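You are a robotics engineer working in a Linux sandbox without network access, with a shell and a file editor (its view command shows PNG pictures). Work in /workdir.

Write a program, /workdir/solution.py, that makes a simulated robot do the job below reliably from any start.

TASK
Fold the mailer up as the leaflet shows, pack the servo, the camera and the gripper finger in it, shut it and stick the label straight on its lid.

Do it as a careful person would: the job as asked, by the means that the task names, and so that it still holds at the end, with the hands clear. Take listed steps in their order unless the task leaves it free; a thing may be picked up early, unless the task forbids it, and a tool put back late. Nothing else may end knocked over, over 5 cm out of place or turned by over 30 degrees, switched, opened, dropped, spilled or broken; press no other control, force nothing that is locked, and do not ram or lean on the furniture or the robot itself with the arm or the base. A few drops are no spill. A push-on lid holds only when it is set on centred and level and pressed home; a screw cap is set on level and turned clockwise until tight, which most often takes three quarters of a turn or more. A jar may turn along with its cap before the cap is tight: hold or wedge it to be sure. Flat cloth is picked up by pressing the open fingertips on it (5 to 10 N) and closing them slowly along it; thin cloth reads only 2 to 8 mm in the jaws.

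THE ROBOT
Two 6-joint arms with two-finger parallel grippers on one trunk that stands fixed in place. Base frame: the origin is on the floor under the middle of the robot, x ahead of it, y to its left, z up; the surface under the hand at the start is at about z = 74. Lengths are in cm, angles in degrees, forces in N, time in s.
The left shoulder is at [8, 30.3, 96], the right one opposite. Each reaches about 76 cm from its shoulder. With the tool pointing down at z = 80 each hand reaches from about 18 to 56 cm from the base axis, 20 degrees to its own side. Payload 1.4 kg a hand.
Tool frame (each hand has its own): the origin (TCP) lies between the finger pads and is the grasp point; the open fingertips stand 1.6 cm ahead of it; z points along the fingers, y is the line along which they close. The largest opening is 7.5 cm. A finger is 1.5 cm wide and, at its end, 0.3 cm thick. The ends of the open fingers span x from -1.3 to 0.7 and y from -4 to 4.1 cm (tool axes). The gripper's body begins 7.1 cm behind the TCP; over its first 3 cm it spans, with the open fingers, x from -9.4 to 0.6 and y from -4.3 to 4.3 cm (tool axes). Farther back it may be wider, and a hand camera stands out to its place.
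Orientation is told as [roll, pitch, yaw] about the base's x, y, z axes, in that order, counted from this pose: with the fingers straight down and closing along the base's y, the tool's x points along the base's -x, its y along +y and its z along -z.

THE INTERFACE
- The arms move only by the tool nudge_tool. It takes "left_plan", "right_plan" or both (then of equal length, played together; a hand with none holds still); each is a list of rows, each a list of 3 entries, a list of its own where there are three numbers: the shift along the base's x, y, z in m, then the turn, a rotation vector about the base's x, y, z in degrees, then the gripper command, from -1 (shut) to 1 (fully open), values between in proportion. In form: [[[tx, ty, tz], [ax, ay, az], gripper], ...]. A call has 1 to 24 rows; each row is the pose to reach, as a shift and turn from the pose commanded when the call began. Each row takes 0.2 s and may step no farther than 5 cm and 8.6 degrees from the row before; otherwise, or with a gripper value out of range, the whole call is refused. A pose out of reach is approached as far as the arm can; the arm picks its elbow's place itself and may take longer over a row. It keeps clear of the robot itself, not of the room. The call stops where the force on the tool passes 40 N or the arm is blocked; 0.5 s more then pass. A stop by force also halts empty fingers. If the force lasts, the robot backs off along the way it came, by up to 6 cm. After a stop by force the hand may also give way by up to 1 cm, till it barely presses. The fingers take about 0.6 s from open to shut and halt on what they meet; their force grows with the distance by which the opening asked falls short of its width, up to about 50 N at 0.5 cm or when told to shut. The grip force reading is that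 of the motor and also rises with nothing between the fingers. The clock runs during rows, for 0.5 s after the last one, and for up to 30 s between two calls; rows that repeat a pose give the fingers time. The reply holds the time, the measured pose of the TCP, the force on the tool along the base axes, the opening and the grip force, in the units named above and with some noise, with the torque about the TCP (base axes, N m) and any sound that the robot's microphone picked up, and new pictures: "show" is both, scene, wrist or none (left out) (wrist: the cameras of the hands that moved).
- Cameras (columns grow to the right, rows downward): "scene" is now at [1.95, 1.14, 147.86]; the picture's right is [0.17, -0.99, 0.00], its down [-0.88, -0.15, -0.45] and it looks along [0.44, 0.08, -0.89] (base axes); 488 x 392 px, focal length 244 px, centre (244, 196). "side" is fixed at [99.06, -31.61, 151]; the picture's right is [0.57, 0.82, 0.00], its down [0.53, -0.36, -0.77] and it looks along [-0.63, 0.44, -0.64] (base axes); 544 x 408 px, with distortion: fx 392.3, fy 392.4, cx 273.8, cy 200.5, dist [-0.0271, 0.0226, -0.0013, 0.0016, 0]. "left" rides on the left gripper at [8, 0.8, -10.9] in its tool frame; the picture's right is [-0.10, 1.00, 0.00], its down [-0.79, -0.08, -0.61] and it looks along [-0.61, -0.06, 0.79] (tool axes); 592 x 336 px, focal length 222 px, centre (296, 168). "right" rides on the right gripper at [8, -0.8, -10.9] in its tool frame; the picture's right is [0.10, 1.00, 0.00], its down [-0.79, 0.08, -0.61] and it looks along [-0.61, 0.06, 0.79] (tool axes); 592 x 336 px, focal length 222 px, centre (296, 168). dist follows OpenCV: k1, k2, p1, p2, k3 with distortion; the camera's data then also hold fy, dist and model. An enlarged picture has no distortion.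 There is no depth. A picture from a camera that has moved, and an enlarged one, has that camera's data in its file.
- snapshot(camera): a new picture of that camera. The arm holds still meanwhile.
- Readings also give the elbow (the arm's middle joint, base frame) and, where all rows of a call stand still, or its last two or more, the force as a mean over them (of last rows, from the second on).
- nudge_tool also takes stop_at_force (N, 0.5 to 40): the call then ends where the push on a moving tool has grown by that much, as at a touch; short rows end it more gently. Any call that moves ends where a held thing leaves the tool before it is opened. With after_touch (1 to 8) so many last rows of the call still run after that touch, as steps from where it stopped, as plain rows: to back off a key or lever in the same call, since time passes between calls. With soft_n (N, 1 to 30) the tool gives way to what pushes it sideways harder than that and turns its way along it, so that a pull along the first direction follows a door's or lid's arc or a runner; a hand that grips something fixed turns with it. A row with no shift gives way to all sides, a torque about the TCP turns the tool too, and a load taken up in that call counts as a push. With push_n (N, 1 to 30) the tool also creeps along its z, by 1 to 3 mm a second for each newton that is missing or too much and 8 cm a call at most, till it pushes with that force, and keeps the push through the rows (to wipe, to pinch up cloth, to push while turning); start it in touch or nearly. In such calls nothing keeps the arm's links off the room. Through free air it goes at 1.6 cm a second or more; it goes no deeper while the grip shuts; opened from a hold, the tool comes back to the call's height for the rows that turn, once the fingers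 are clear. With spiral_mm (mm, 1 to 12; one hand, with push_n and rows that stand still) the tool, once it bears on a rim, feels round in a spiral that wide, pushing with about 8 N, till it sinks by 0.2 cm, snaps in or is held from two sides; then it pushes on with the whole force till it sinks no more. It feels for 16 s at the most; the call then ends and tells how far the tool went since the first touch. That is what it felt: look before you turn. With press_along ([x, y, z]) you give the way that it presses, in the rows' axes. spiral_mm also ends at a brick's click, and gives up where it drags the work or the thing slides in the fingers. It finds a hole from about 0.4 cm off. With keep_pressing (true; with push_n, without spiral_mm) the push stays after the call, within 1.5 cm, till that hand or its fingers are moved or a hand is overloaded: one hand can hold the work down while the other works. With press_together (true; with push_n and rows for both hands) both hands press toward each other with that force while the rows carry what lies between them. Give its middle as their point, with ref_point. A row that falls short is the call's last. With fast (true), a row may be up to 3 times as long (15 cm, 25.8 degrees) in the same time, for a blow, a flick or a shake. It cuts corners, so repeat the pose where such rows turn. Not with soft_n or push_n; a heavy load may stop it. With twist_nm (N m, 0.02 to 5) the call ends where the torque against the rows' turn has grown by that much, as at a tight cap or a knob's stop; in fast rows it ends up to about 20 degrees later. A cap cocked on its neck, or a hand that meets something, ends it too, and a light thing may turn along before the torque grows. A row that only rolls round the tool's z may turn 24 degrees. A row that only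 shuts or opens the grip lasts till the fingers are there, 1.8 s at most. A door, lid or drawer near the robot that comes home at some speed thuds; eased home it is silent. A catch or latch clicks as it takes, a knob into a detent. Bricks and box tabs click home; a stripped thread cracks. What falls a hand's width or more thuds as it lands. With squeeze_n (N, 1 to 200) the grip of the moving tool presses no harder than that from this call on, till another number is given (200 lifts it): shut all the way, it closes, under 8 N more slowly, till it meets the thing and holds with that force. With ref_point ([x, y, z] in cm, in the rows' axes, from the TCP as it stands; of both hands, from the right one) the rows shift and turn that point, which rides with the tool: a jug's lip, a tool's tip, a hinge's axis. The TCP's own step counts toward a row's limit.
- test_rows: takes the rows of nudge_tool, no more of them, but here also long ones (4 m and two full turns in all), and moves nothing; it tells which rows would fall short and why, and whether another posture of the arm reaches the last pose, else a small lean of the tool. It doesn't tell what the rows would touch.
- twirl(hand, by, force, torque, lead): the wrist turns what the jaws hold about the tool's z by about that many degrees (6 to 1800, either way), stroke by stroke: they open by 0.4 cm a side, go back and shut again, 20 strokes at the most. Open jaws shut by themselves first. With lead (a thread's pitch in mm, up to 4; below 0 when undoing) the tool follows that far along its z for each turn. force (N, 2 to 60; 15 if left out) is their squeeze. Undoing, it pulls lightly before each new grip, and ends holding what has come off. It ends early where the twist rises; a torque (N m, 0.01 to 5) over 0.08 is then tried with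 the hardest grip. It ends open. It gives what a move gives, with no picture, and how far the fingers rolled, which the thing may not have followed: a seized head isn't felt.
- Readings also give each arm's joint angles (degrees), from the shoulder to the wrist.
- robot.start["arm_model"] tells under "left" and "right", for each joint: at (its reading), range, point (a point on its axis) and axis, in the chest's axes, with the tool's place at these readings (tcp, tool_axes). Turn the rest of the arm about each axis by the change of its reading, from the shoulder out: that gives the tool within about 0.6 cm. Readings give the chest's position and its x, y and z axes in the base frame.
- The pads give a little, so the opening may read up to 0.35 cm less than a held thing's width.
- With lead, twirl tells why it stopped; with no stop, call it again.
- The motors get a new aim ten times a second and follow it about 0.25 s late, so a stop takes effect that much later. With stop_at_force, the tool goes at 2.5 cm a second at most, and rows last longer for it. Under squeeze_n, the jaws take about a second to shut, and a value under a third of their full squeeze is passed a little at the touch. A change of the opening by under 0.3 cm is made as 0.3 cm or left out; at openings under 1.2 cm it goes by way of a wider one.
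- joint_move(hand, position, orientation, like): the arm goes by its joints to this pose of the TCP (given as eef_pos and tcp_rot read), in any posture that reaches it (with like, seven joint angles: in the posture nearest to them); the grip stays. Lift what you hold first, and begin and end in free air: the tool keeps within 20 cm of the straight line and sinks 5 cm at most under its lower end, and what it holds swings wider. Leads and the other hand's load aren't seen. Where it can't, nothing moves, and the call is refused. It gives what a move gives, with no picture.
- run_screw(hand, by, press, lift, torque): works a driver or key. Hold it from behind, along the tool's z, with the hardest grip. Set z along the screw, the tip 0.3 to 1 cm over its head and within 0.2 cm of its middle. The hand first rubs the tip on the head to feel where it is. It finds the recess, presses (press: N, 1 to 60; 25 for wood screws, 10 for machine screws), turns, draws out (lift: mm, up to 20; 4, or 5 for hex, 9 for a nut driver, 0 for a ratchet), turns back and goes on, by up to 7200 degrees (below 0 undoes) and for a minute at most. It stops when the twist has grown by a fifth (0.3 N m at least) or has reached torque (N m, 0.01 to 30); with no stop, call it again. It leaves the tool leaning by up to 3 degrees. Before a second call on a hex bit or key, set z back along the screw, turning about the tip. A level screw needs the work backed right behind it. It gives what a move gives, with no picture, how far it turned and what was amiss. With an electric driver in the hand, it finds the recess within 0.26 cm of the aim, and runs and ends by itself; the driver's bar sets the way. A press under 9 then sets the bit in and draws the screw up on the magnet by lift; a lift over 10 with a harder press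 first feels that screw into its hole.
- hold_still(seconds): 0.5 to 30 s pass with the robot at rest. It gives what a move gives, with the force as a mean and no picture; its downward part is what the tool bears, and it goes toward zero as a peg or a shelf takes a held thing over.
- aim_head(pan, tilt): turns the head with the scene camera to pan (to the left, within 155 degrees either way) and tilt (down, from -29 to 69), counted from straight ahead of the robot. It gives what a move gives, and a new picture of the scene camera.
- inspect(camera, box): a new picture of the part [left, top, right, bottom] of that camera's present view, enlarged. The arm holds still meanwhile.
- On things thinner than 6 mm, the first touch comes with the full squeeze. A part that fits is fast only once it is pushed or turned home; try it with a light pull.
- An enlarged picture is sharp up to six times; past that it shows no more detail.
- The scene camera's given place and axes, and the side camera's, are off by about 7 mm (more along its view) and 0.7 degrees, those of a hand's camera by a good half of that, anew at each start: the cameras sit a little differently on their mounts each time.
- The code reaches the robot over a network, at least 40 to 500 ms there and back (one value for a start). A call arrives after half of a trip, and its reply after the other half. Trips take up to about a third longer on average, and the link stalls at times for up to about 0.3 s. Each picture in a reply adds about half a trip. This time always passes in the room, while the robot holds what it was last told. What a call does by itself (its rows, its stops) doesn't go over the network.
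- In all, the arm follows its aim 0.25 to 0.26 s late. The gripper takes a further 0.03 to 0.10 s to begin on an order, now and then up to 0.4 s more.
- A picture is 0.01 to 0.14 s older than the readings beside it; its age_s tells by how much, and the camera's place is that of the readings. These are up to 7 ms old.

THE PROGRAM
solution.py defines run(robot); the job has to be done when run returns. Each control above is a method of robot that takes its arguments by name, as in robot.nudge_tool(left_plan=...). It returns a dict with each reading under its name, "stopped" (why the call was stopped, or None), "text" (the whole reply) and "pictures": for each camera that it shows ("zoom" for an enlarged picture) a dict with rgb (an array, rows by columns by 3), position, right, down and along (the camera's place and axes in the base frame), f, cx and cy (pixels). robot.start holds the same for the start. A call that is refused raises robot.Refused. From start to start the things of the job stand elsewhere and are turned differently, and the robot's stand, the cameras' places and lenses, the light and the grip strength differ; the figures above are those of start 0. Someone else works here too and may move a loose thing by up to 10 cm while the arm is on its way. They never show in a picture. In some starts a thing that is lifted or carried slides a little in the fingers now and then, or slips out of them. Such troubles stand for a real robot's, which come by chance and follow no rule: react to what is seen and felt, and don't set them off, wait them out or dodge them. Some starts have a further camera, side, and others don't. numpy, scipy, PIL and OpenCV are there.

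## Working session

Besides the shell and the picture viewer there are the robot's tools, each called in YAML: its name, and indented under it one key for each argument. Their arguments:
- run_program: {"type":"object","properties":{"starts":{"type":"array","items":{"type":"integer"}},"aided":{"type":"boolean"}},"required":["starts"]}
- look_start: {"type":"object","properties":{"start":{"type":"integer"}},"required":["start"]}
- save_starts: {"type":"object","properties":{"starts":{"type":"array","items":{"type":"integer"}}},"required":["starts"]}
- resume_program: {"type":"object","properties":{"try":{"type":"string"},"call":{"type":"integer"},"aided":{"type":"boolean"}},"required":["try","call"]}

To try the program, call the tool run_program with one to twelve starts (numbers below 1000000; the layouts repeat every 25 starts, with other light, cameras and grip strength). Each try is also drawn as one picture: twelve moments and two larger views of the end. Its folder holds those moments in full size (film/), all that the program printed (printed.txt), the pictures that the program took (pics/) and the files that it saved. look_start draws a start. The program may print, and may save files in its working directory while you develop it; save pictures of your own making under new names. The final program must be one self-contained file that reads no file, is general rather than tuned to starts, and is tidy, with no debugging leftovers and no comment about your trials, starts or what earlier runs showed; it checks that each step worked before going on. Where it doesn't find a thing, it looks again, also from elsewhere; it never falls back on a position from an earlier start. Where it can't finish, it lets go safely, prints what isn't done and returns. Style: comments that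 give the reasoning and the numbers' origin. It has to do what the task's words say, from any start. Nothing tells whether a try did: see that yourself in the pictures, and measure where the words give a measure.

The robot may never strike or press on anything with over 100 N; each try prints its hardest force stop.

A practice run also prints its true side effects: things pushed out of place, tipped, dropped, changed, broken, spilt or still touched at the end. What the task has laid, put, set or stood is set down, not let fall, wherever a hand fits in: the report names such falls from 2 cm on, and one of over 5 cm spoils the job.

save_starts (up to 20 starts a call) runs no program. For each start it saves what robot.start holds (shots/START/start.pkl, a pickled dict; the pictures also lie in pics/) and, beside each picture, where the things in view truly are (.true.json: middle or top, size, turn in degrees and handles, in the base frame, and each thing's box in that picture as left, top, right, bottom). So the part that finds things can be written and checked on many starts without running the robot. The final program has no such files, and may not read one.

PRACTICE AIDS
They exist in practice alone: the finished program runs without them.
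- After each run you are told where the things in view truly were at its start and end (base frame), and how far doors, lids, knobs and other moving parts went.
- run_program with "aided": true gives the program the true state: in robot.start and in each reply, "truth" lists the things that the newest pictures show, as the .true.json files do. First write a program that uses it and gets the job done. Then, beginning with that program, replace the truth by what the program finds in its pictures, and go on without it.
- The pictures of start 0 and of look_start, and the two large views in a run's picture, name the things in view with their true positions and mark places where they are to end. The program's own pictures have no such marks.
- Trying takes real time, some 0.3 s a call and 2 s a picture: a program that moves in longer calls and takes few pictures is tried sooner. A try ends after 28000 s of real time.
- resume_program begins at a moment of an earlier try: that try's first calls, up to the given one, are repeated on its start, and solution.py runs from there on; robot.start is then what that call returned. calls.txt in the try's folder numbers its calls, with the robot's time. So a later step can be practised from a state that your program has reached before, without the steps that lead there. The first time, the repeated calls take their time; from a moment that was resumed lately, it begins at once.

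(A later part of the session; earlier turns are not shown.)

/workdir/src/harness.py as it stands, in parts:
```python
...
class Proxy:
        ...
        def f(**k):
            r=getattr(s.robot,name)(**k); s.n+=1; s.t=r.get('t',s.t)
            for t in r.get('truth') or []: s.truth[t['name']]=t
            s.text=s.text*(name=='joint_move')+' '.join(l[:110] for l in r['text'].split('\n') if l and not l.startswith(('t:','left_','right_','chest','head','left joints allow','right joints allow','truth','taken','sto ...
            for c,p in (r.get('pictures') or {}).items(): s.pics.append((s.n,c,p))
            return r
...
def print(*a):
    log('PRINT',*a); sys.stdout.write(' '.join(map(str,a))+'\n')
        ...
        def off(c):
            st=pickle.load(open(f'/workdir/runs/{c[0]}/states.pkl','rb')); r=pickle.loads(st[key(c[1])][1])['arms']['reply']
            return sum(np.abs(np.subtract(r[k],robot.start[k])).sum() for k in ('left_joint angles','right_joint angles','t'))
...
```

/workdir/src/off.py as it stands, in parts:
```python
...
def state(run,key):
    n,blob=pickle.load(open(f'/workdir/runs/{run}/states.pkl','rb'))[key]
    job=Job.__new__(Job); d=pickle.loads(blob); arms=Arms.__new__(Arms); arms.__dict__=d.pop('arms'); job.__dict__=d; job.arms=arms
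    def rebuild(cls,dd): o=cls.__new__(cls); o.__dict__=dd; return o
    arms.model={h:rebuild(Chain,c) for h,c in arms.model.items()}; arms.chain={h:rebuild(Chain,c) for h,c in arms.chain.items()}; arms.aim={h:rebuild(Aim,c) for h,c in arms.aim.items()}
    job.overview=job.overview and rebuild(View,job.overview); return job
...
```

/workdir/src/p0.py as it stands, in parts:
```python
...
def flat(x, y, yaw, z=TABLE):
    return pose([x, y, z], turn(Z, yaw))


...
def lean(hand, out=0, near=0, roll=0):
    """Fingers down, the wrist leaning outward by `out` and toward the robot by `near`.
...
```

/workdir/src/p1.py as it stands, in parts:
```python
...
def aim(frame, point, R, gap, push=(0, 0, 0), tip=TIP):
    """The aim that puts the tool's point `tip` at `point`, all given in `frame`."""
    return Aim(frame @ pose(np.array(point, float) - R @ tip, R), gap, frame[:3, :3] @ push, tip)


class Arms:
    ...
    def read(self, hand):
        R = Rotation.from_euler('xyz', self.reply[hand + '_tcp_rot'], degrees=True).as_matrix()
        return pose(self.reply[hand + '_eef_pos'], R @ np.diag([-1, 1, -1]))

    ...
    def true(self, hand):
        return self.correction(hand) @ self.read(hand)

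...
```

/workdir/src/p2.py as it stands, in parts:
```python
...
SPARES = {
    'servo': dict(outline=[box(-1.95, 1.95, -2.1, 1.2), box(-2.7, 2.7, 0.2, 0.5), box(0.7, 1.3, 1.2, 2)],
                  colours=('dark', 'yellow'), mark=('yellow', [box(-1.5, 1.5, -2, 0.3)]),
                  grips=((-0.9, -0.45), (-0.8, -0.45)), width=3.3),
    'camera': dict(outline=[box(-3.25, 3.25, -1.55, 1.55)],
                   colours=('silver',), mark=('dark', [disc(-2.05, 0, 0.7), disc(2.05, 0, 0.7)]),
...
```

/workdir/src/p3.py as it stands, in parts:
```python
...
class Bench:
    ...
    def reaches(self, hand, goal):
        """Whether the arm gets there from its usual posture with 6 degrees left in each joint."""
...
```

```bash
cd /workdir/src; cat p2.py
```

```text
# ---------------------------------------------------------------- the mailer's shape

CARD = 0.28    # its thickness


def box(u0, u1, v0, v1):
    return [(u0, v0), (u1, v0), (u1, v1), (u0, v1)]


def cut_panels():
    """name: (parent, a point on the crease, the crease's axis, outline), measured on the blank."""
    def mirrored(half):
        return half + [(-u, v) for u, v in half[::-1]]

    panels = {
        'floor': (None, None, None, box(-9.83, 9.83, -6.15, 6.15)),
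        'front': ('floor', (0, -6.15), (-1, 0),
                  mirrored([(9.49, -6.15), (9.49, -12.97), (1.1, -12.97), (0.78, -12.2), (0.1, -11.87)])),
        'back': ('floor', (0, 6.15), (1, 0), box(-9.49, 9.49, 6.15, 12.95)),
        'lid': ('back', (0, 12.95), (1, 0), box(-8.72, 8.72, 12.95, 24.89)),
        'flap': ('lid', (0, 24.89), (1, 0),
                 mirrored([(8.22, 24.89), (8.22, 28.8), (7.92, 29.93), (7.1, 30.75), (6, 31.05)]))}
    ear = [(9.49, 6.45), (14.9, 6.45), (15.28, 6.85), (15.28, 11.17), (12.75, 12.52), (9.49, 12.78)]
    wing = [(8.72, 13.2), (10, 13.45), (11.3, 14.15), (12.4, 15.05), (13.6, 16.6), (14.6, 18.2),
            (14.6, 22.15), (8.72, 24.2)]
    inner = [(17.31, 5.9), (24, 5.55), (24, 4.4), (24.25, 4.2), (24.25, 2.2), (24, 2)]
    for hand, s in SIDE.items():
        for name, parent, crease, outline in (
                ('front ear', 'front', 9.49, [(u, -v) for u, v in ear]),
                ('back ear', 'back', 9.49, ear),
                ('wing', 'lid', 8.72, wing),
                ('wall', 'floor', 9.83, box(9.83, 16.64, -6.28, 6.28)),
                ('rim', f'{hand} wall', 16.64, box(16.64, 17.31, -5.9, 5.9)),
                ('inner', f'{hand} rim', 17.31, inner + [(u, -v) for u, v in inner[::-1]])):
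            panels[f'{hand} {name}'] = parent, (s * crease, 0), (0, -s), [(s * u, v) for u, v in outline]
    return panels


PANELS = cut_panels()
OUTLINES = [np.array(panel[3], float) for panel in PANELS.values()]


def folded(M, folds):
    """The frames of all panels, for a floor at M and creases bent by `folds`."""
    frames = {}
    for name, (parent, point, axis, _) in PANELS.items():
        frames[name] = M if parent is None else frames[parent]
        if folds.get(name):
            frames[name] = frames[name] @ about(vec(*point, CARD / 2), vec(*axis, 0), folds[name])
    return np.array(list(frames.values()))


def along_edges(outlines, spacing=0.6):
    """Points along the outlines' longer edges: the outline's number, the point, the edge's way."""
    found = []
    for i, outline in enumerate(outlines):
        for a, b in zip(outline, np.roll(outline, -1, 0)):
            length = norm(b - a)
            if length > 0.9:
                found += [(i, *(a + s * unit(b - a)), 0, *unit(b - a), 0)
                          for s in np.linspace(0.3, length - 0.3, int(length / spacing))]
    found = np.array(found)
    return found[:, 0].astype(int), found[:, 1:4], found[:, 4:]


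EDGE_PANEL, EDGE_POINT, EDGE_WAY = along_edges(OUTLINES)


def carried(frames, panel, points):
    return np.einsum('nij,nj->ni', frames[panel, :3, :3], points) + frames[panel, :3, 3]


def raised(outline, z):
    return np.c_[outline, np.full(len(outline), z)]


def paint(image, corners, value=1):
    """Fills a polygon whose corners are given in pixels from the picture's corner."""
    cv2.fillPoly(image, [np.round(np.clip(corners - 0.5, -4000, 4000) * 16).astype(np.int32)], value, shift=4)


# ---------------------------------------------------------------- pictures

class View:
    """A picture, with colours evened out by the green table top, and its camera's pose."""

    def __init__(self, picture):
        self.given = pose(picture['position'], np.c_[picture['right'], picture['down'], picture['along']])
        self.T, self.f, self.centre = self.given, picture['f'], vec(picture['cx'], picture['cy'])
        rgb = cv2.GaussianBlur(picture['rgb'].astype(np.float32), (0, 0), 0.7) + 4
        red, blue = rgb[..., 0] / rgb[..., 1], rgb[..., 2] / rgb[..., 1]
        top = (red < 0.92) & (red > 0.72) & (blue < 0.97) & (blue > 0.76) & (rgb[..., 1] > 50)
        # In neutral light the top has 0.83 of its green in red and 0.86 in blue; card 1.2 and 0.75.
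        known = top.mean() > 0.02
        self.red = red * (0.83 / np.median(red[top]) if known else 1)
        self.blue = blue * (0.86 / np.median(blue[top]) if known else 1)
        self.light = rgb[..., 1] / (np.median(rgb[..., 1][top]) if known else 130)

    def project(self, points, T=None):
        seen = apply(inv(self.T if T is None else T), points)
        return seen[..., :2] / np.maximum(seen[..., 2:], 1) * self.f + self.centre

    def on_level(self, pixels, z):
        """Where the rays through these pixels meet the level z."""
        rays = np.insert((pixels - self.centre) / self.f, 2, 1, axis=-1) @ self.T[:3, :3].T
        return self.T[:3, 3] + rays * (z - self.T[2, 3]) / np.minimum(rays[..., 2:], -0.05)

    def sample(self, image, pixels, order=1):
        return map_coordinates(image, [pixels[..., 1] - 0.5, pixels[..., 0] - 0.5], order=order, cval=np.nan)

    def colours(self, pixels=None):
        """Masks by colour; bounds lie midway between the colours, grey being (1, 1)."""
        red, blue, light = (c if pixels is None else self.sample(c, pixels)
                            for c in (self.red, self.blue, self.light))
        grey = (red > 0.92) & (red < 1.12) & (blue > 0.9)
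        return {'seen': ~np.isnan(red),
                'table': (red < 0.92) & (red > 0.7) & (blue < 0.96) & (light > 0.4),
                'card': (red > 1.1) & (red < 1.55) & (blue < 0.88) & (blue > 0.55) & (light > 0.15),
                'yellow': (red > 1) & (red < 1.45) & (blue < 0.55) & (light > 0.5),
                'orange': (red > 1.55) & (light > 0.25),
                'silver': grey & (light > 0.6),
                'white': grey & (light > 1.05),
                'dark': light < 0.55}

    def from_above(self, chart):
        return self.colours(self.project(chart.points()))

    def silhouette(self, frames):
        shape = np.zeros(self.red.shape, np.uint8)
        for T, outline in zip(frames, OUTLINES):
            for z in (0, CARD):
                paint(shape, self.project(apply(T, raised(outline, z))))
        return shape.astype(np.float32)

    def fingertip(self, guess):
        """The apex of a dark finger that rises from below within 16 pixels of the guess."""
        u, v = np.round(guess).astype(int) - 16
        window = self.light[v:v + 40, u:u + 33]
        behind, finger = np.median(window[:5]), np.percentile(window[-10:], 15)
        if behind < 1.8 * finger:
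            return None
        parts = cv2.connectedComponents((window < (behind + finger) / 2).astype(np.uint8))[1]
        rows, columns = np.nonzero(parts == np.bincount(parts[-1][parts[-1] > 0], minlength=2).argmax())
        top = rows.min()
        pointed = top >= 3 and (rows < top + 4).sum() <= 30
        return vec(u + columns[rows < top + 3].mean() + 0.5, v + top) if pointed else None

    def card_edges(self, frames, reach):
        """Where the mailer's outline passes from card to table, within `reach` pixels.

        Gives the panel and the point on it, the pixel found and the outline's normal there.
        """
        shape = self.silhouette(frames)
        low, high, ahead = (self.project(carried(frames, EDGE_PANEL, EDGE_POINT + d))
                            for d in (0, CARD * Z, 0.05 * EDGE_WAY))
        normal = (ahead - low)[:, ::-1] * [-1, 1]
        normal /= np.linalg.norm(normal, axis=1)[:, None] + 1e-9
        mid = (low + high) / 2
        margin = 3 + np.abs(((high - low) * normal).sum(1))[:, None] / 2
        normal[self.sample(shape, mid + margin * normal) > 0.5] *= -1
        upper = ((high - low) * normal).sum(1) > 0
        pixel = np.where(upper[:, None], high, low)
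        outer = (self.sample(shape, pixel - 3 * normal) > 0.5)
        for d in (2, 3.5, 5):
            outer &= self.sample(shape, pixel + d * normal) < 0.5
        which = np.flatnonzero(outer)
        steps = np.arange(-reach - 3, reach + 3.01, 0.5)
        line = pixel[which, None] + steps[:, None] * normal[which, None]
        colour = self.colours(line)
        # A crossing has card 3 px on its inner side and table 3 px on its outer side.
        crossing = colour['card'][:, :-12] & colour['table'][:, 12:]
        green = 1 / (1 + self.sample(self.red, line))
        found, offset = [], []
        for i in np.flatnonzero(crossing.any(1)):
            ks = np.flatnonzero(crossing[i])
            run = min(np.split(ks, np.flatnonzero(np.diff(ks) > 1) + 1), key=lambda r: abs(steps[r + 6].mean()))
            k = run[len(run) // 2]
            ramp = green[i, k:k + 13]
            found.append(which[i])
            offset.append(steps[k] + 0.5 * (np.clip((ramp[-1] - ramp) / (ramp[-1] - ramp[0]), 0, 1).sum() - 0.5))
        point = EDGE_POINT[found] + CARD * Z * upper[found, None]
        return EDGE_PANEL[found], point, pixel[found] + np.array(offset)[:, None] * normal[found], normal[found]

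    def edge_errors(self, edges, frames, T=None):
        panel, point, pixel, normal = edges
        return ((self.project(carried(frames, panel, point), T) - pixel) * normal).sum(1)


class Chart:
    """A level grid in the base frame; its columns run along x and its rows along y."""

    def __init__(self, low, high, cell, z=TABLE):
        self.low, self.cell, self.z = np.array(low, float), cell, z
        self.shape = tuple(np.round((np.array(high) - self.low) / cell).astype(int)[::-1])

    def points(self):
        rows, columns = np.indices(self.shape)
        return np.dstack([*np.moveaxis(self.point(np.dstack([columns, rows]) + 0.5), 2, 0),
                          np.full(self.shape, self.z)])

    def point(self, pixel):
        return self.low + np.array(pixel) * self.cell

    def pixel(self, point):
        return (np.array(point)[..., :2] - self.low) / self.cell

    def at(self, image, point):
        pixel = np.clip(self.pixel(point).astype(int), 0, np.array(self.shape[::-1]) - 1)
        return image[pixel[..., 1], pixel[..., 0]]


def stamp(outlines, yaw, cell, half, smear=(0, 0)):
    """Outlines turned by yaw, drawn about the middle of a square of 2 * half + 1 cells."""
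    image = np.zeros((2 * half + 1,) * 2, np.uint8)
    for share in np.linspace(0, 1, 1 + int(norm(smear) / cell)):
        for outline in outlines:
            paint(image, (np.array(outline) @ turn(Z, yaw)[:2, :2].T + share * np.array(smear)) / cell + half + 0.5)
    return image.astype(np.float32)


def grown(image, cells):
    return cv2.dilate(image, cv2.getStructuringElement(cv2.MORPH_ELLIPSE, (2 * cells + 1,) * 2))


def overlap(mask, template):
    """At each cell, the share of the template that falls on the mask when centred there."""
    return cv2.filter2D(mask.astype(np.float32), -1, template / template.sum(), borderType=cv2.BORDER_CONSTANT)


def best_match(chart, yaws, score_at):
    """The best score over all cells and yaws, and the frame that has it."""
    best = -np.inf, None
    for yaw in yaws:
        _, score, _, cell = cv2.minMaxLoc(score_at(yaw))
        if score > best[0]:
            best = score, flat(*chart.point(np.array(cell) + 0.5), yaw)
    return best


def spot_mailer(view, M, folds, turns, reach):
    """The mailer to about a centimetre, within `reach` of M: card in its outline, table around it."""
    outlines = [(apply(inv(M), view.on_level(view.project(apply(T, raised(outline, CARD))), TABLE)))[:, :2]
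                for T, outline in zip(folded(M, folds), OUTLINES)]
    chart = Chart(M[:2, 3] - reach - 35, M[:2, 3] + reach + 35, 0.7)
    colour = view.from_above(chart)
    too_far = np.abs(chart.points() - M[:3, 3])[..., :2].max(2) > reach

    def score_at(yaw):
        inside = stamp(outlines, yaw, chart.cell, 60)
        return (overlap(colour['card'], inside) - 2 * overlap(colour['table'], inside)
                + overlap(colour['table'], grown(inside, 3) - inside) - too_far)

    return best_match(chart, place(M)[2] + np.array(turns), score_at)


def likeliest_folds(view, M, folds, loose):
    """Scans the loose creases (name: lowest, highest) for the angles whose outline fits best.

    Where card hides behind card several angles fit alike: then the expected one stays.
    """
    colour = view.colours()
    area = (norm(view.T[:3, 3] - M[:3, 3]) / view.f) ** 2    # of a pixel, in square cm
    weights = area * (colour['card'].astype(np.float32) - colour['table'])
    expected = [folds.get(name, 0) for name in loose]

    def score(angles):
        covered = np.vdot(view.silhouette(folded(M, {**folds, **dict(zip(loose, angles))})), weights)
        return covered - 0.04 * np.abs(np.subtract(angles, expected)).sum()

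    choices = [[angle, *range(low, high + 1, 6)] for angle, (low, high) in zip(expected, loose.values())]
    return {**folds, **dict(zip(loose, max(itertools.product(*choices), key=score)))}


def fit_mailer(view, M, folds, loose=(), reaches=(12, 6, 3, 2.5)):
    """Fits the floor's place, and the creases named in `loose`, to the outline.

    Gives the frame, all creases and the number of outline points that agree to a pixel.
    """
    spread = vec(1.5, 1.5, 5, *[3] * len(loose))

    def state(x):
        bends = {name: folds.get(name, 0) + more for name, more in zip(loose, x[3:])}
        return flat(*(place(M) + x[:3])), {**folds, **bends}

    def errors(x):
        return np.r_[view.edge_errors(edges, folded(*state(x))), x / spread]

    x = np.zeros(len(spread))
    for reach in reaches:
        edges = view.card_edges(folded(*state(x)), reach)
        x = least_squares(errors, x, loss='cauchy', f_scale=max(0.6, reach / 4), x_scale=spread, max_nfev=12).x
    return *state(x), int((np.abs(errors(x)[:-len(x)]) < 1).sum())


def nudged(x):
    return pose(x[:3], from_rotvec(x[3:]))


def fit_robot(models, scene, shots, touches, M):
    """Fits the arms, the cameras' mounts and the blank to pictures of the flat blank.

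    shots holds (hand, joint angles, tool pose as read, opening, view). The open fingertips
    in these pictures tie each hand's camera to its tool. touches holds (hand, joint angles,
    tool pose as read) with the fingertips on the blank. Gives the arms, the mounts, the
    blank and, for each picture, the number of outline points that agree.
    """
    # How far each may be off: six joints, the arm's foot and the camera, for each hand; then
    # the scene camera and the blank. These are the stated errors of readings and mounts.
    spread = vec(*([1.2, 1.2, 1.2, 2.5, 2.5, 4] + [0.7] * 3 + [0.4] * 9) * 2, *[0.7] * 6, 3, 3, 5, 0.05)
    views = [scene] + [shot[-1] for shot in shots]
    unbend = [inv(models[hand].forward(q)) for hand, q, *_ in shots]
    fingertips = [(hand, q, inv(models[hand].forward(q)) @ read @ pose(TIP)) for hand, q, read in touches]
    tips = []
    for hand, _, read, gap, view in shots:
        for s in (-1, 1):
            apex = apply(read, [0.51, s * (gap / 2 + 0.2), 1.49])    # the corner that the camera sees
            pixel = view.fingertip(view.project(apex, view.given))
            if pixel is not None:
                tips.append((hand, view, apex, pixel))

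    def state(x):
        chain, mount = {}, {'scene': nudged(x[36:42])}
        for hand, y in zip(HANDS, x[:36].reshape(2, 18)):
            foot = pose(models[hand].point[0])
            chain[hand], mount[hand] = models[hand].bent(y[:6], foot @ nudged(y[6:12]) @ inv(foot)), nudged(y[12:])
        tools = [chain[hand].forward(q) @ back for (hand, q, *_), back in zip(shots, unbend)]
        cameras = [scene.given @ mount['scene']]
        cameras += [fix @ view.given @ mount[hand] for fix, (hand, *_, view) in zip(tools, shots)]
        return chain, mount, flat(*(place(M) + x[42:45]), TABLE + x[45]), cameras, tools

    def errors(x):
        chain, mount, blank, cameras, tools = state(x)
        frames = folded(blank, {})
        outline = [v.edge_errors(e, frames, T) for v, e, T in zip(views, edges, cameras)]
        fingers = [1.5 * (view.project(apex, view.given @ mount[hand]) - pixel) for hand, view, apex, pixel in tips]
        # The tool is read to within some millimetres.
        shifts = [apply(fix, shot[2][:3, 3]) - shot[2][:3, 3] for fix, shot in zip(tools, shots)]
        levels = vec(*((chain[hand].forward(q) @ tip)[2, 3] for hand, q, tip in fingertips)) - TABLE - CARD
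        # A picture's points err together, so that the known spreads weigh as much as 9 of them.
        return outline + fingers + shifts + [20 * levels, 3 * x / spread]

    x = np.zeros(len(spread))
    for reach in (36, 24, 12, 6, 3):
        blank, cameras = state(x)[2:4]
        for view, T in zip(views, cameras):
            view.T = T
        edges = [view.card_edges(folded(blank, {}), reach) for view in views]
        x = least_squares(lambda y: np.concatenate(errors(y)), x, x_scale=spread, loss='soft_l1',
                          f_scale=max(0.7, reach / 6), max_nfev=8).x
    return *state(x)[:3], [int((np.abs(e) < 2).sum()) for e in errors(x)[:len(views)]]


# ---------------------------------------------------------------- the spares and the label

def disc(x, y, radius):
    return [(x + radius * cos(a), y + radius * sin(a)) for a in range(0, 360, 30)]


# Each spare lies 1.8 high, with x along its length. All is measured in pictures from above:
# its outline, its colours, the marks on its top, where to grip it (and turned about), its width there.
SPARE_HEIGHT = 1.8
SPARES = {
    'servo': dict(outline=[box(-1.95, 1.95, -2.1, 1.2), box(-2.7, 2.7, 0.2, 0.5), box(0.7, 1.3, 1.2, 2)],
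                  colours=('dark', 'yellow'), mark=('yellow', [box(-1.5, 1.5, -2, 0.3)]),
                  grips=((-0.9, -0.45), (-0.8, -0.45)), width=3.3),
    'camera': dict(outline=[box(-3.25, 3.25, -1.55, 1.55)],
                   colours=('silver',), mark=('dark', [disc(-2.05, 0, 0.7), disc(2.05, 0, 0.7)]),
                   grips=((-1.3, 0), (1.3, 0)), width=3.1),
    'gripper finger': dict(outline=[[(-4, -1.2), (4, -1.4), (4, -0.7), (-1.7, 1.45), (-4, 1.45)]],
                           colours=('orange',), mark=('orange', [box(-3.9, -1.7, -1.1, 1.35)]),
                           grips=((-2.85, 0.1), (-2.35, 0.1)), width=2.65)}
SURE, LIKELY = 2.9, 2.2                # scores of spot_spare; a spare in plain sight gets 3.4
LABEL_LEVEL = TABLE + 7.5
LABEL = box(-3, 3, -4, 4)             # its free end, at -y, overhangs the feeder
FEEDER = box(-6, 6, -1.7, 10.2)       # in the label's frame


def spot_spare(view, name, low, high):
    """A spare's frame and its score, from 0 to about 4: a coarse search, then a fine one."""
    spare = SPARES[name]
    yaws = range(0, 360, 12)
    for cell in (0.3, 0.1):
        chart = Chart(low, high, cell, TABLE + SPARE_HEIGHT)
        colour = view.from_above(chart)
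        ground = colour['table'] | colour['card']
        own = np.any([colour[c] for c in spare['colours']], 0)
        # Seen from above at the level of its top, its sides stretch toward the camera.
        camera = view.T[:3, 3] - vec(*(np.add(low, high) / 2), TABLE)
        smear = camera[:2] / camera[2] * SPARE_HEIGHT

        def score_at(yaw):
            half = int(7.5 / cell)
            top, whole = (stamp(spare['outline'], yaw, cell, half, s) for s in ((0, 0), smear))
            return (overlap(own, top) + overlap(colour[spare['mark'][0]], stamp(spare['mark'][1], yaw, cell, half))
                    - overlap(ground, whole) + 2 * overlap(ground, grown(whole, round(0.6 / cell)) - whole))

        score, frame = best_match(chart, yaws, score_at)
        low, high, yaws = frame[:2, 3] - 8, frame[:2, 3] + 8, place(frame)[2] + np.r_[-14:15:2, 166:195:2]
    return score, frame


def spot_label(view, low, high):
    """The label's frame on its feeder, to half a centimetre, and its score, from 0 to about 2."""
    chart = Chart(low, high, 0.4, LABEL_LEVEL)
    colour = view.from_above(chart)

    def score_at(yaw):
        label, feeder = (stamp([outline], yaw, chart.cell, 32) for outline in (LABEL, FEEDER))
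        return overlap(colour['white'], label) + overlap(colour['dark'] | ~colour['white'] & ~colour['table']
                                                         & ~colour['card'] & colour['seen'], feeder * (1 - label))

    score, frame = best_match(chart, range(0, 360, 6), score_at)
    return score, pose([0, 0, LABEL_LEVEL - TABLE]) @ frame


def fit_label(view, frame, rise):
    """Fits a label's frame to its bright edge; its height may be off by about `rise`.

    Also gives the share of its edge that agrees to 1.5 pixels.
    """
    _, point, way = along_edges([np.array(LABEL, float)], 0.3)
    spread = vec(1, 1, 8, rise)

    def state(x):
        return pose(frame[:3, 3] + x[[0, 1, 3]], turn(Z, x[2]) @ frame[:3, :3])

    def errors(x):
        return np.r_[((view.project(apply(state(x), point)) - edge) * normal).sum(1)[clear], x / spread]

    x = np.zeros(4)
    bright = np.nan_to_num(view.light * np.minimum(view.blue, 1))
    for reach in (0.9, 0.5, 0.3):
        pixel, ahead, outside = (view.project(apply(state(x), point + d))
                                 for d in (0, 0.05 * way, reach * np.cross(way, Z)))
        normal = (ahead - pixel)[:, ::-1] * [-1, 1]
        normal /= np.linalg.norm(normal, axis=1)[:, None]
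        steps = np.linspace(-1, 1, 41)
        line = pixel[:, None] + steps[:, None] * (outside - pixel)[:, None]
        profile = np.nan_to_num(view.sample(bright, line))
        fall = np.clip(profile[:, :-1] - profile[:, 1:], 0, None) ** 3
        clear = profile[:, :20].max(1) > 1.25 * profile[:, 20:].min(1)
        edge = ((line[:, 1:] + line[:, :-1]) / 2 * fall[..., None]).sum(1) / (fall.sum(1)[:, None] + 1e-12)
        x = least_squares(errors, x, loss='cauchy', f_scale=4 * reach, x_scale=spread).x
    return state(x), (np.abs(errors(x)[:-4]) < 1.5).sum() / len(point)


def spot_held_label(view, frame):
    """fit_label for a label that may lie 2 cm and 24 degrees from `frame`."""
    inside = raised(list(itertools.product(np.linspace(-2.7, 2.7, 7), np.linspace(-1, 3.7, 6))), 0)

    def whiteness(F):
        return view.colours(view.project(apply(F, inside)))['silver'].mean()

    guesses = [pose(frame[:3, 3] + u * frame[:3, 0] + v * frame[:3, 1], turn(Z, yaw) @ frame[:3, :3])
               for u, v, yaw in itertools.product(np.linspace(-2, 2, 9), (0, -0.7, 0.7, -1.4), range(-24, 25, 8))]
    guesses.sort(key=lambda F: 0.002 * apart(F, frame)[1] + 0.02 * apart(F, frame)[0] - whiteness(F))
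    return max((fit_label(view, F, 0.003) for F in guesses[:3]), key=lambda fit: fit[1])
```

```bash
cd /workdir; ls runs/108_start186/pics | head -30; cat src/off.py; python3 - <<'EOF'
import cv2,glob,numpy as np
ims=[]
for r in ('108_start186','108_start198'):
    fs=sorted(glob.glob(f'/workdir/runs/{r}/pics/*.png'))
    sel=[f for f in fs if any(f.split('/')[-1].startswith(p) for p in ('011','014'))]
    print(sel)
    ims.append(np.hstack([cv2.resize(cv2.imread(f),(610,490)) for f in sel[:2]]))
cv2.imwrite('/tmp/a.png',np.vstack(ims))
EOF
```

```text
000_left.json
000_left.png
000_right.json
000_right.png
000_scene.json
000_scene.png
000_side.json
000_side.png
002_scene.json
002_scene.png
003_zoom.json
003_zoom.png
004_left.json
004_left.png
004_right.json
004_right.png
005_left.json
005_left.png
005_right.json
005_right.png
007_left.json
007_left.png
007_right.json
007_right.png
008_left.json
008_left.png
008_right.json
008_right.png
009_left.json
009_left.png
"""offline access to a run's pictures"""
import pickle,json,sys
from PIL import Image
exec(''.join(open(f'/workdir/src/p{i}.py').read() for i in range(7)))
np.set_printoptions(legacy='1.25',suppress=True,precision=1,linewidth=250)
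def state(run,key):
    n,blob=pickle.load(open(f'/workdir/runs/{run}/states.pkl','rb'))[key]
    job=Job.__new__(Job); d=pickle.loads(blob); arms=Arms.__new__(Arms); arms.__dict__=d.pop('arms'); job.__dict__=d; job.arms=arms
    def rebuild(cls,dd): o=cls.__new__(cls); o.__dict__=dd; return o
    arms.model={h:rebuild(Chain,c) for h,c in arms.model.items()}; arms.chain={h:rebuild(Chain,c) for h,c in arms.chain.items()}; arms.aim={h:rebuild(Aim,c) for h,c in arms.aim.items()}
    job.overview=job.overview and rebuild(View,job.overview); return job
def pic(job,run,name,like=None):
    p=json.load(open(f'/workdir/runs/{run}/pics/{name}.json')); p['rgb']=np.array(Image.open(f'/workdir/runs/{run}/pics/{name}.png').convert('RGB'))
    cam=name.split('_')[1]; cam='scene' if cam=='zoom' else cam
    v=View(p); v.rgb=p['rgb']; v.T=v.given@job.mount[cam]
    if cam in HANDS:
        s=SIDE[cam]; C=pose([8,-0.8*s,-10.9],np.c_[unit([0.1*s,1,0]),unit([-0.79,0.08*s,-0.61]),unit([-0.61,0.06*s,0.79])])
        m=job.arms.model[cam]; q=m.solve(v.given@inv(C),m.at if like is None else np.array(like,float),100)[0]
        v.T=job.arms.chain[cam].forward(q)@inv(m.forward(q))@v.T
    return v
def draw(v,M,folds,zoom=2):
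    c=v.colours(); im=v.rgb.copy(); im[c['card']]=im[c['card']]//2+[120,0,0]; im[c['table']]=im[c['table']]//2+[0,100,0]
    im=cv2.resize(im,None,fx=zoom,fy=zoom)
    for T,o in zip(folded(M,folds),OUTLINES): cv2.polylines(im,[np.round(v.project(apply(T,raised(o,0)))*zoom).astype(np.int32)],True,(255,255,0))
    return im[:,:,::-1]
def zoom_after(run,n,k=0):
    import glob
    before=sum(1 for l in open(f'/workdir/runs/{run}/calls.txt') if l.split()[0].isdigit() and int(l.split()[0])<=n and 'inspect' in l)
    return sorted(glob.glob(f'/workdir/runs/{run}/pics/*zoom.png'))[before+k].split('/')[-1][:-4]
['/workdir/runs/108_start186/pics/014_zoom.png']
['/workdir/runs/108_start198/pics/014_zoom.png']
```

```bash
cd /workdir; ls runs/108_start186/pics/*.png | xargs -n1 basename | sed -n 17,26p | tr '\n' ' '; python3 - <<'EOF'
import cv2,glob,numpy as np
ims=[]
for r in ('108_start186','108_start198'):
    fs=sorted(glob.glob(f'/workdir/runs/{r}/pics/*.png'))
    sel=[[f for f in fs if 'scene' in f][2], [f for f in fs if 'zoom' in f][4]]
    print(sel)
    ims.append(np.hstack([cv2.resize(cv2.imread(f),(610,490)) for f in sel[:2]]))
cv2.imwrite('/tmp/a.png',np.vstack(ims))
EOF
```

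```text
012_scene.png 013_zoom.png 014_zoom.png 016_zoom.png 017_zoom.png 018_zoom.png 023_zoom.png 024_zoom.png 025_zoom.png 026_zoom.png ['/workdir/runs/108_start186/pics/012_scene.png', '/workdir/runs/108_start186/pics/017_zoom.png']
['/workdir/runs/108_start198/pics/013_scene.png', '/workdir/runs/108_start198/pics/018_zoom.png']
```

View /tmp/a.png

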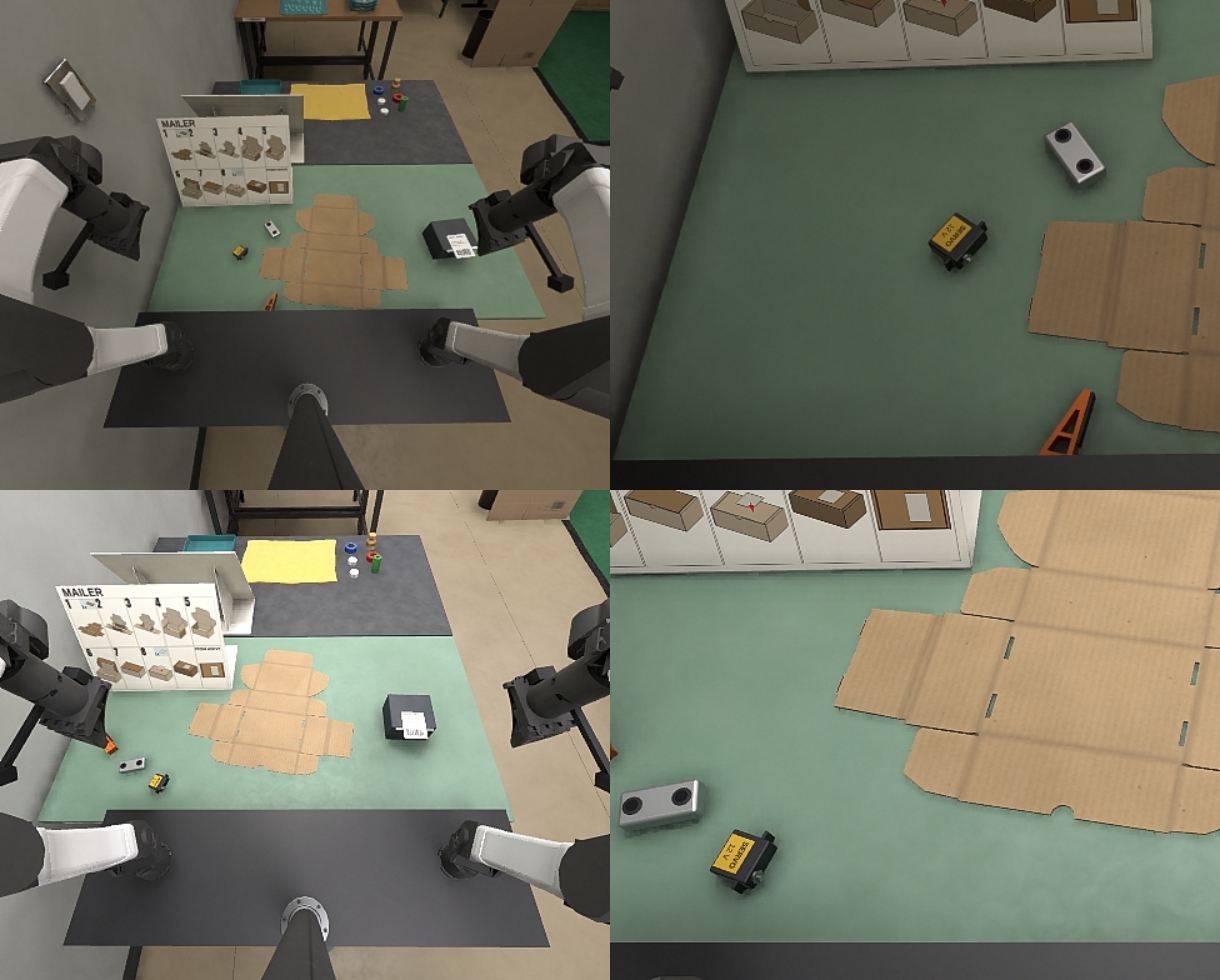

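```bash
cd /workdir/src; cat > /tmp/t.py <<'EOF'
exec(open('/workdir/src/off.py').read())
job=state('108_start198',(1,0))
ch=job.arms.chain['left']
print(ch.range.T)
for x,y in ((26.6,10.5),(42,40),(40,15),(30,-5),(38,57),(30,47),(55,45),(55,15),(25,25),(62,33)):
    o=''
    for z,near in ((25,-8),(25,5),(20,0),(20,10),(16,0),(16,10),(16,20)):
        g=aim(flat(x,y,-90),[0,0,z],lean('left',0,near),0)
        o+=f' z{z}n{near}:{int(job.reaches("left",g))}'
    print(x,y,o)
import glob,json
for s in range(25):
    t=json.load(open(glob.glob(f'/workdir/shots/{s}/pics/*scene.true.json')[0]))
    t=t if isinstance(t,list) else t.get('things',t)
    print(s,[(x['name'][:3],x['centre'][:2]) for x in t if x['name'] in SPARES])
EOF
python3 /tmp/t.py
```

```text
[[-148.  -88.    2.  -88.    2. -118.]
 [ 173.  118.  175.   88.  178.  118.]]
26.6 10.5  z25n-8:0 z25n5:1 z20n0:1 z20n10:1 z16n0:1 z16n10:1 z16n20:1
42 40  z25n-8:0 z25n5:1 z20n0:1 z20n10:1 z16n0:1 z16n10:1 z16n20:1
40 15  z25n-8:0 z25n5:1 z20n0:1 z20n10:1 z16n0:1 z16n10:1 z16n20:1
30 -5  z25n-8:0 z25n5:0 z20n0:0 z20n10:1 z16n0:1 z16n10:1 z16n20:1
38 57  z25n-8:0 z25n5:0 z20n0:0 z20n10:1 z16n0:1 z16n10:1 z16n20:1
30 47  z25n-8:0 z25n5:1 z20n0:1 z20n10:1 z16n0:1 z16n10:1 z16n20:1
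55 45  z25n-8:0 z25n5:0 z20n0:0 z20n10:0 z16n0:0 z16n10:0 z16n20:1
55 15  z25n-8:0 z25n5:0 z20n0:0 z20n10:0 z16n0:0 z16n10:0 z16n20:1
25 25  z25n-8:0 z25n5:1 z20n0:1 z20n10:1 z16n0:1 z16n10:1 z16n20:1
62 33  z25n-8:0 z25n5:0 z20n0:0 z20n10:0 z16n0:0 z16n10:0 z16n20:1
0 [('ser', [48.8, 37.9]), ('cam', [38.9, 36.8]), ('gri', [41.4, 46.7])]
1 [('ser', [35.4, 14.1]), ('cam', [39.6, 45.6]), ('gri', [42.2, 35.6])]
2 [('ser', [38.4, 31.2]), ('cam', [51.1, 39.9]), ('gri', [62.5, 33.0])]
3 [('ser', [50.4, 47.1]), ('cam', [39.7, 33.0]), ('gri', [39.8, 43.7])]
4 [('ser', [41.3, 38.5]), ('cam', [48.1, 17.0]), ('gri', [38.4, 17.7])]
5 [('ser', [54.1, 45.6]), ('cam', [57.5, 30.6]), ('gri', [40.7, 37.7])]
6 [('ser', [30.7, 17.1]), ('cam', [48.5, 21.3]), ('gri', [40.1, 31.6])]
7 [('ser', [44.0, 19.6]), ('cam', [48.8, 35.5]), ('gri', [52.9, 23.7])]
8 [('ser', [39.2, 15.8]), ('cam', [44.5, 23.9]), ('gri', [52.7, 11.8])]
9 [('ser', [28.5, 40.4]), ('cam', [27.8, 25.1]), ('gri', [45.3, 44.8])]
10 [('ser', [49.4, 40.3]), ('cam', [38.3, 40.7]), ('gri', [40.2, 51.2])]
11 [('ser', [38.5, 22.0]), ('cam', [47.9, 11.9]), ('gri', [20.4, 11.2])]
12 [('ser', [50.3, 18.3]), ('cam', [34.7, 35.3]), ('gri', [49.8, 35.0])]
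13 [('ser', [27.7, 30.7]), ('cam', [37.2, 29.1]), ('gri', [47.8, 28.8])]
14 [('ser', [47.9, 34.4]), ('cam', [28.0, 34.9]), ('gri', [36.7, 31.0])]
15 [('ser', [30.5, 35.8]), ('cam', [55.5, 6.6]), ('gri', [49.5, 23.2])]
16 [('ser', [41.4, 41.0]), ('cam', [39.4, 15.8]), ('gri', [53.7, 34.1])]
17 [('ser', [28.2, 13.5]), ('cam', [45.5, 13.7]), ('gri', [40.7, 31.3])]
18 [('ser', [55.2, 24.0]), ('cam', [36.4, 23.0]), ('gri', [46.1, 30.4])]
19 [('ser', [52.2, 34.7]), ('cam', [34.4, 29.0]), ('gri', [47.3, 25.9])]
20 [('ser', [55.5, 27.1]), ('cam', [32.2, 39.0]), ('gri', [41.4, 37.1])]
21 [('ser', [58.1, 19.0]), ('cam', [44.2, 28.8]), ('gri', [34.3, 21.2])]
22 [('ser', [52.9, 26.8]), ('cam', [35.6, 40.4]), ('gri', [51.3, 42.6])]
23 [('ser', [25.9, 39.0]), ('cam', [31.0, 47.8]), ('gri', [38.2, 57.5])]
24 [('ser', [55.0, 25.9]), ('cam', [33.7, 30.9]), ('gri', [60.7, 35.9])]
```

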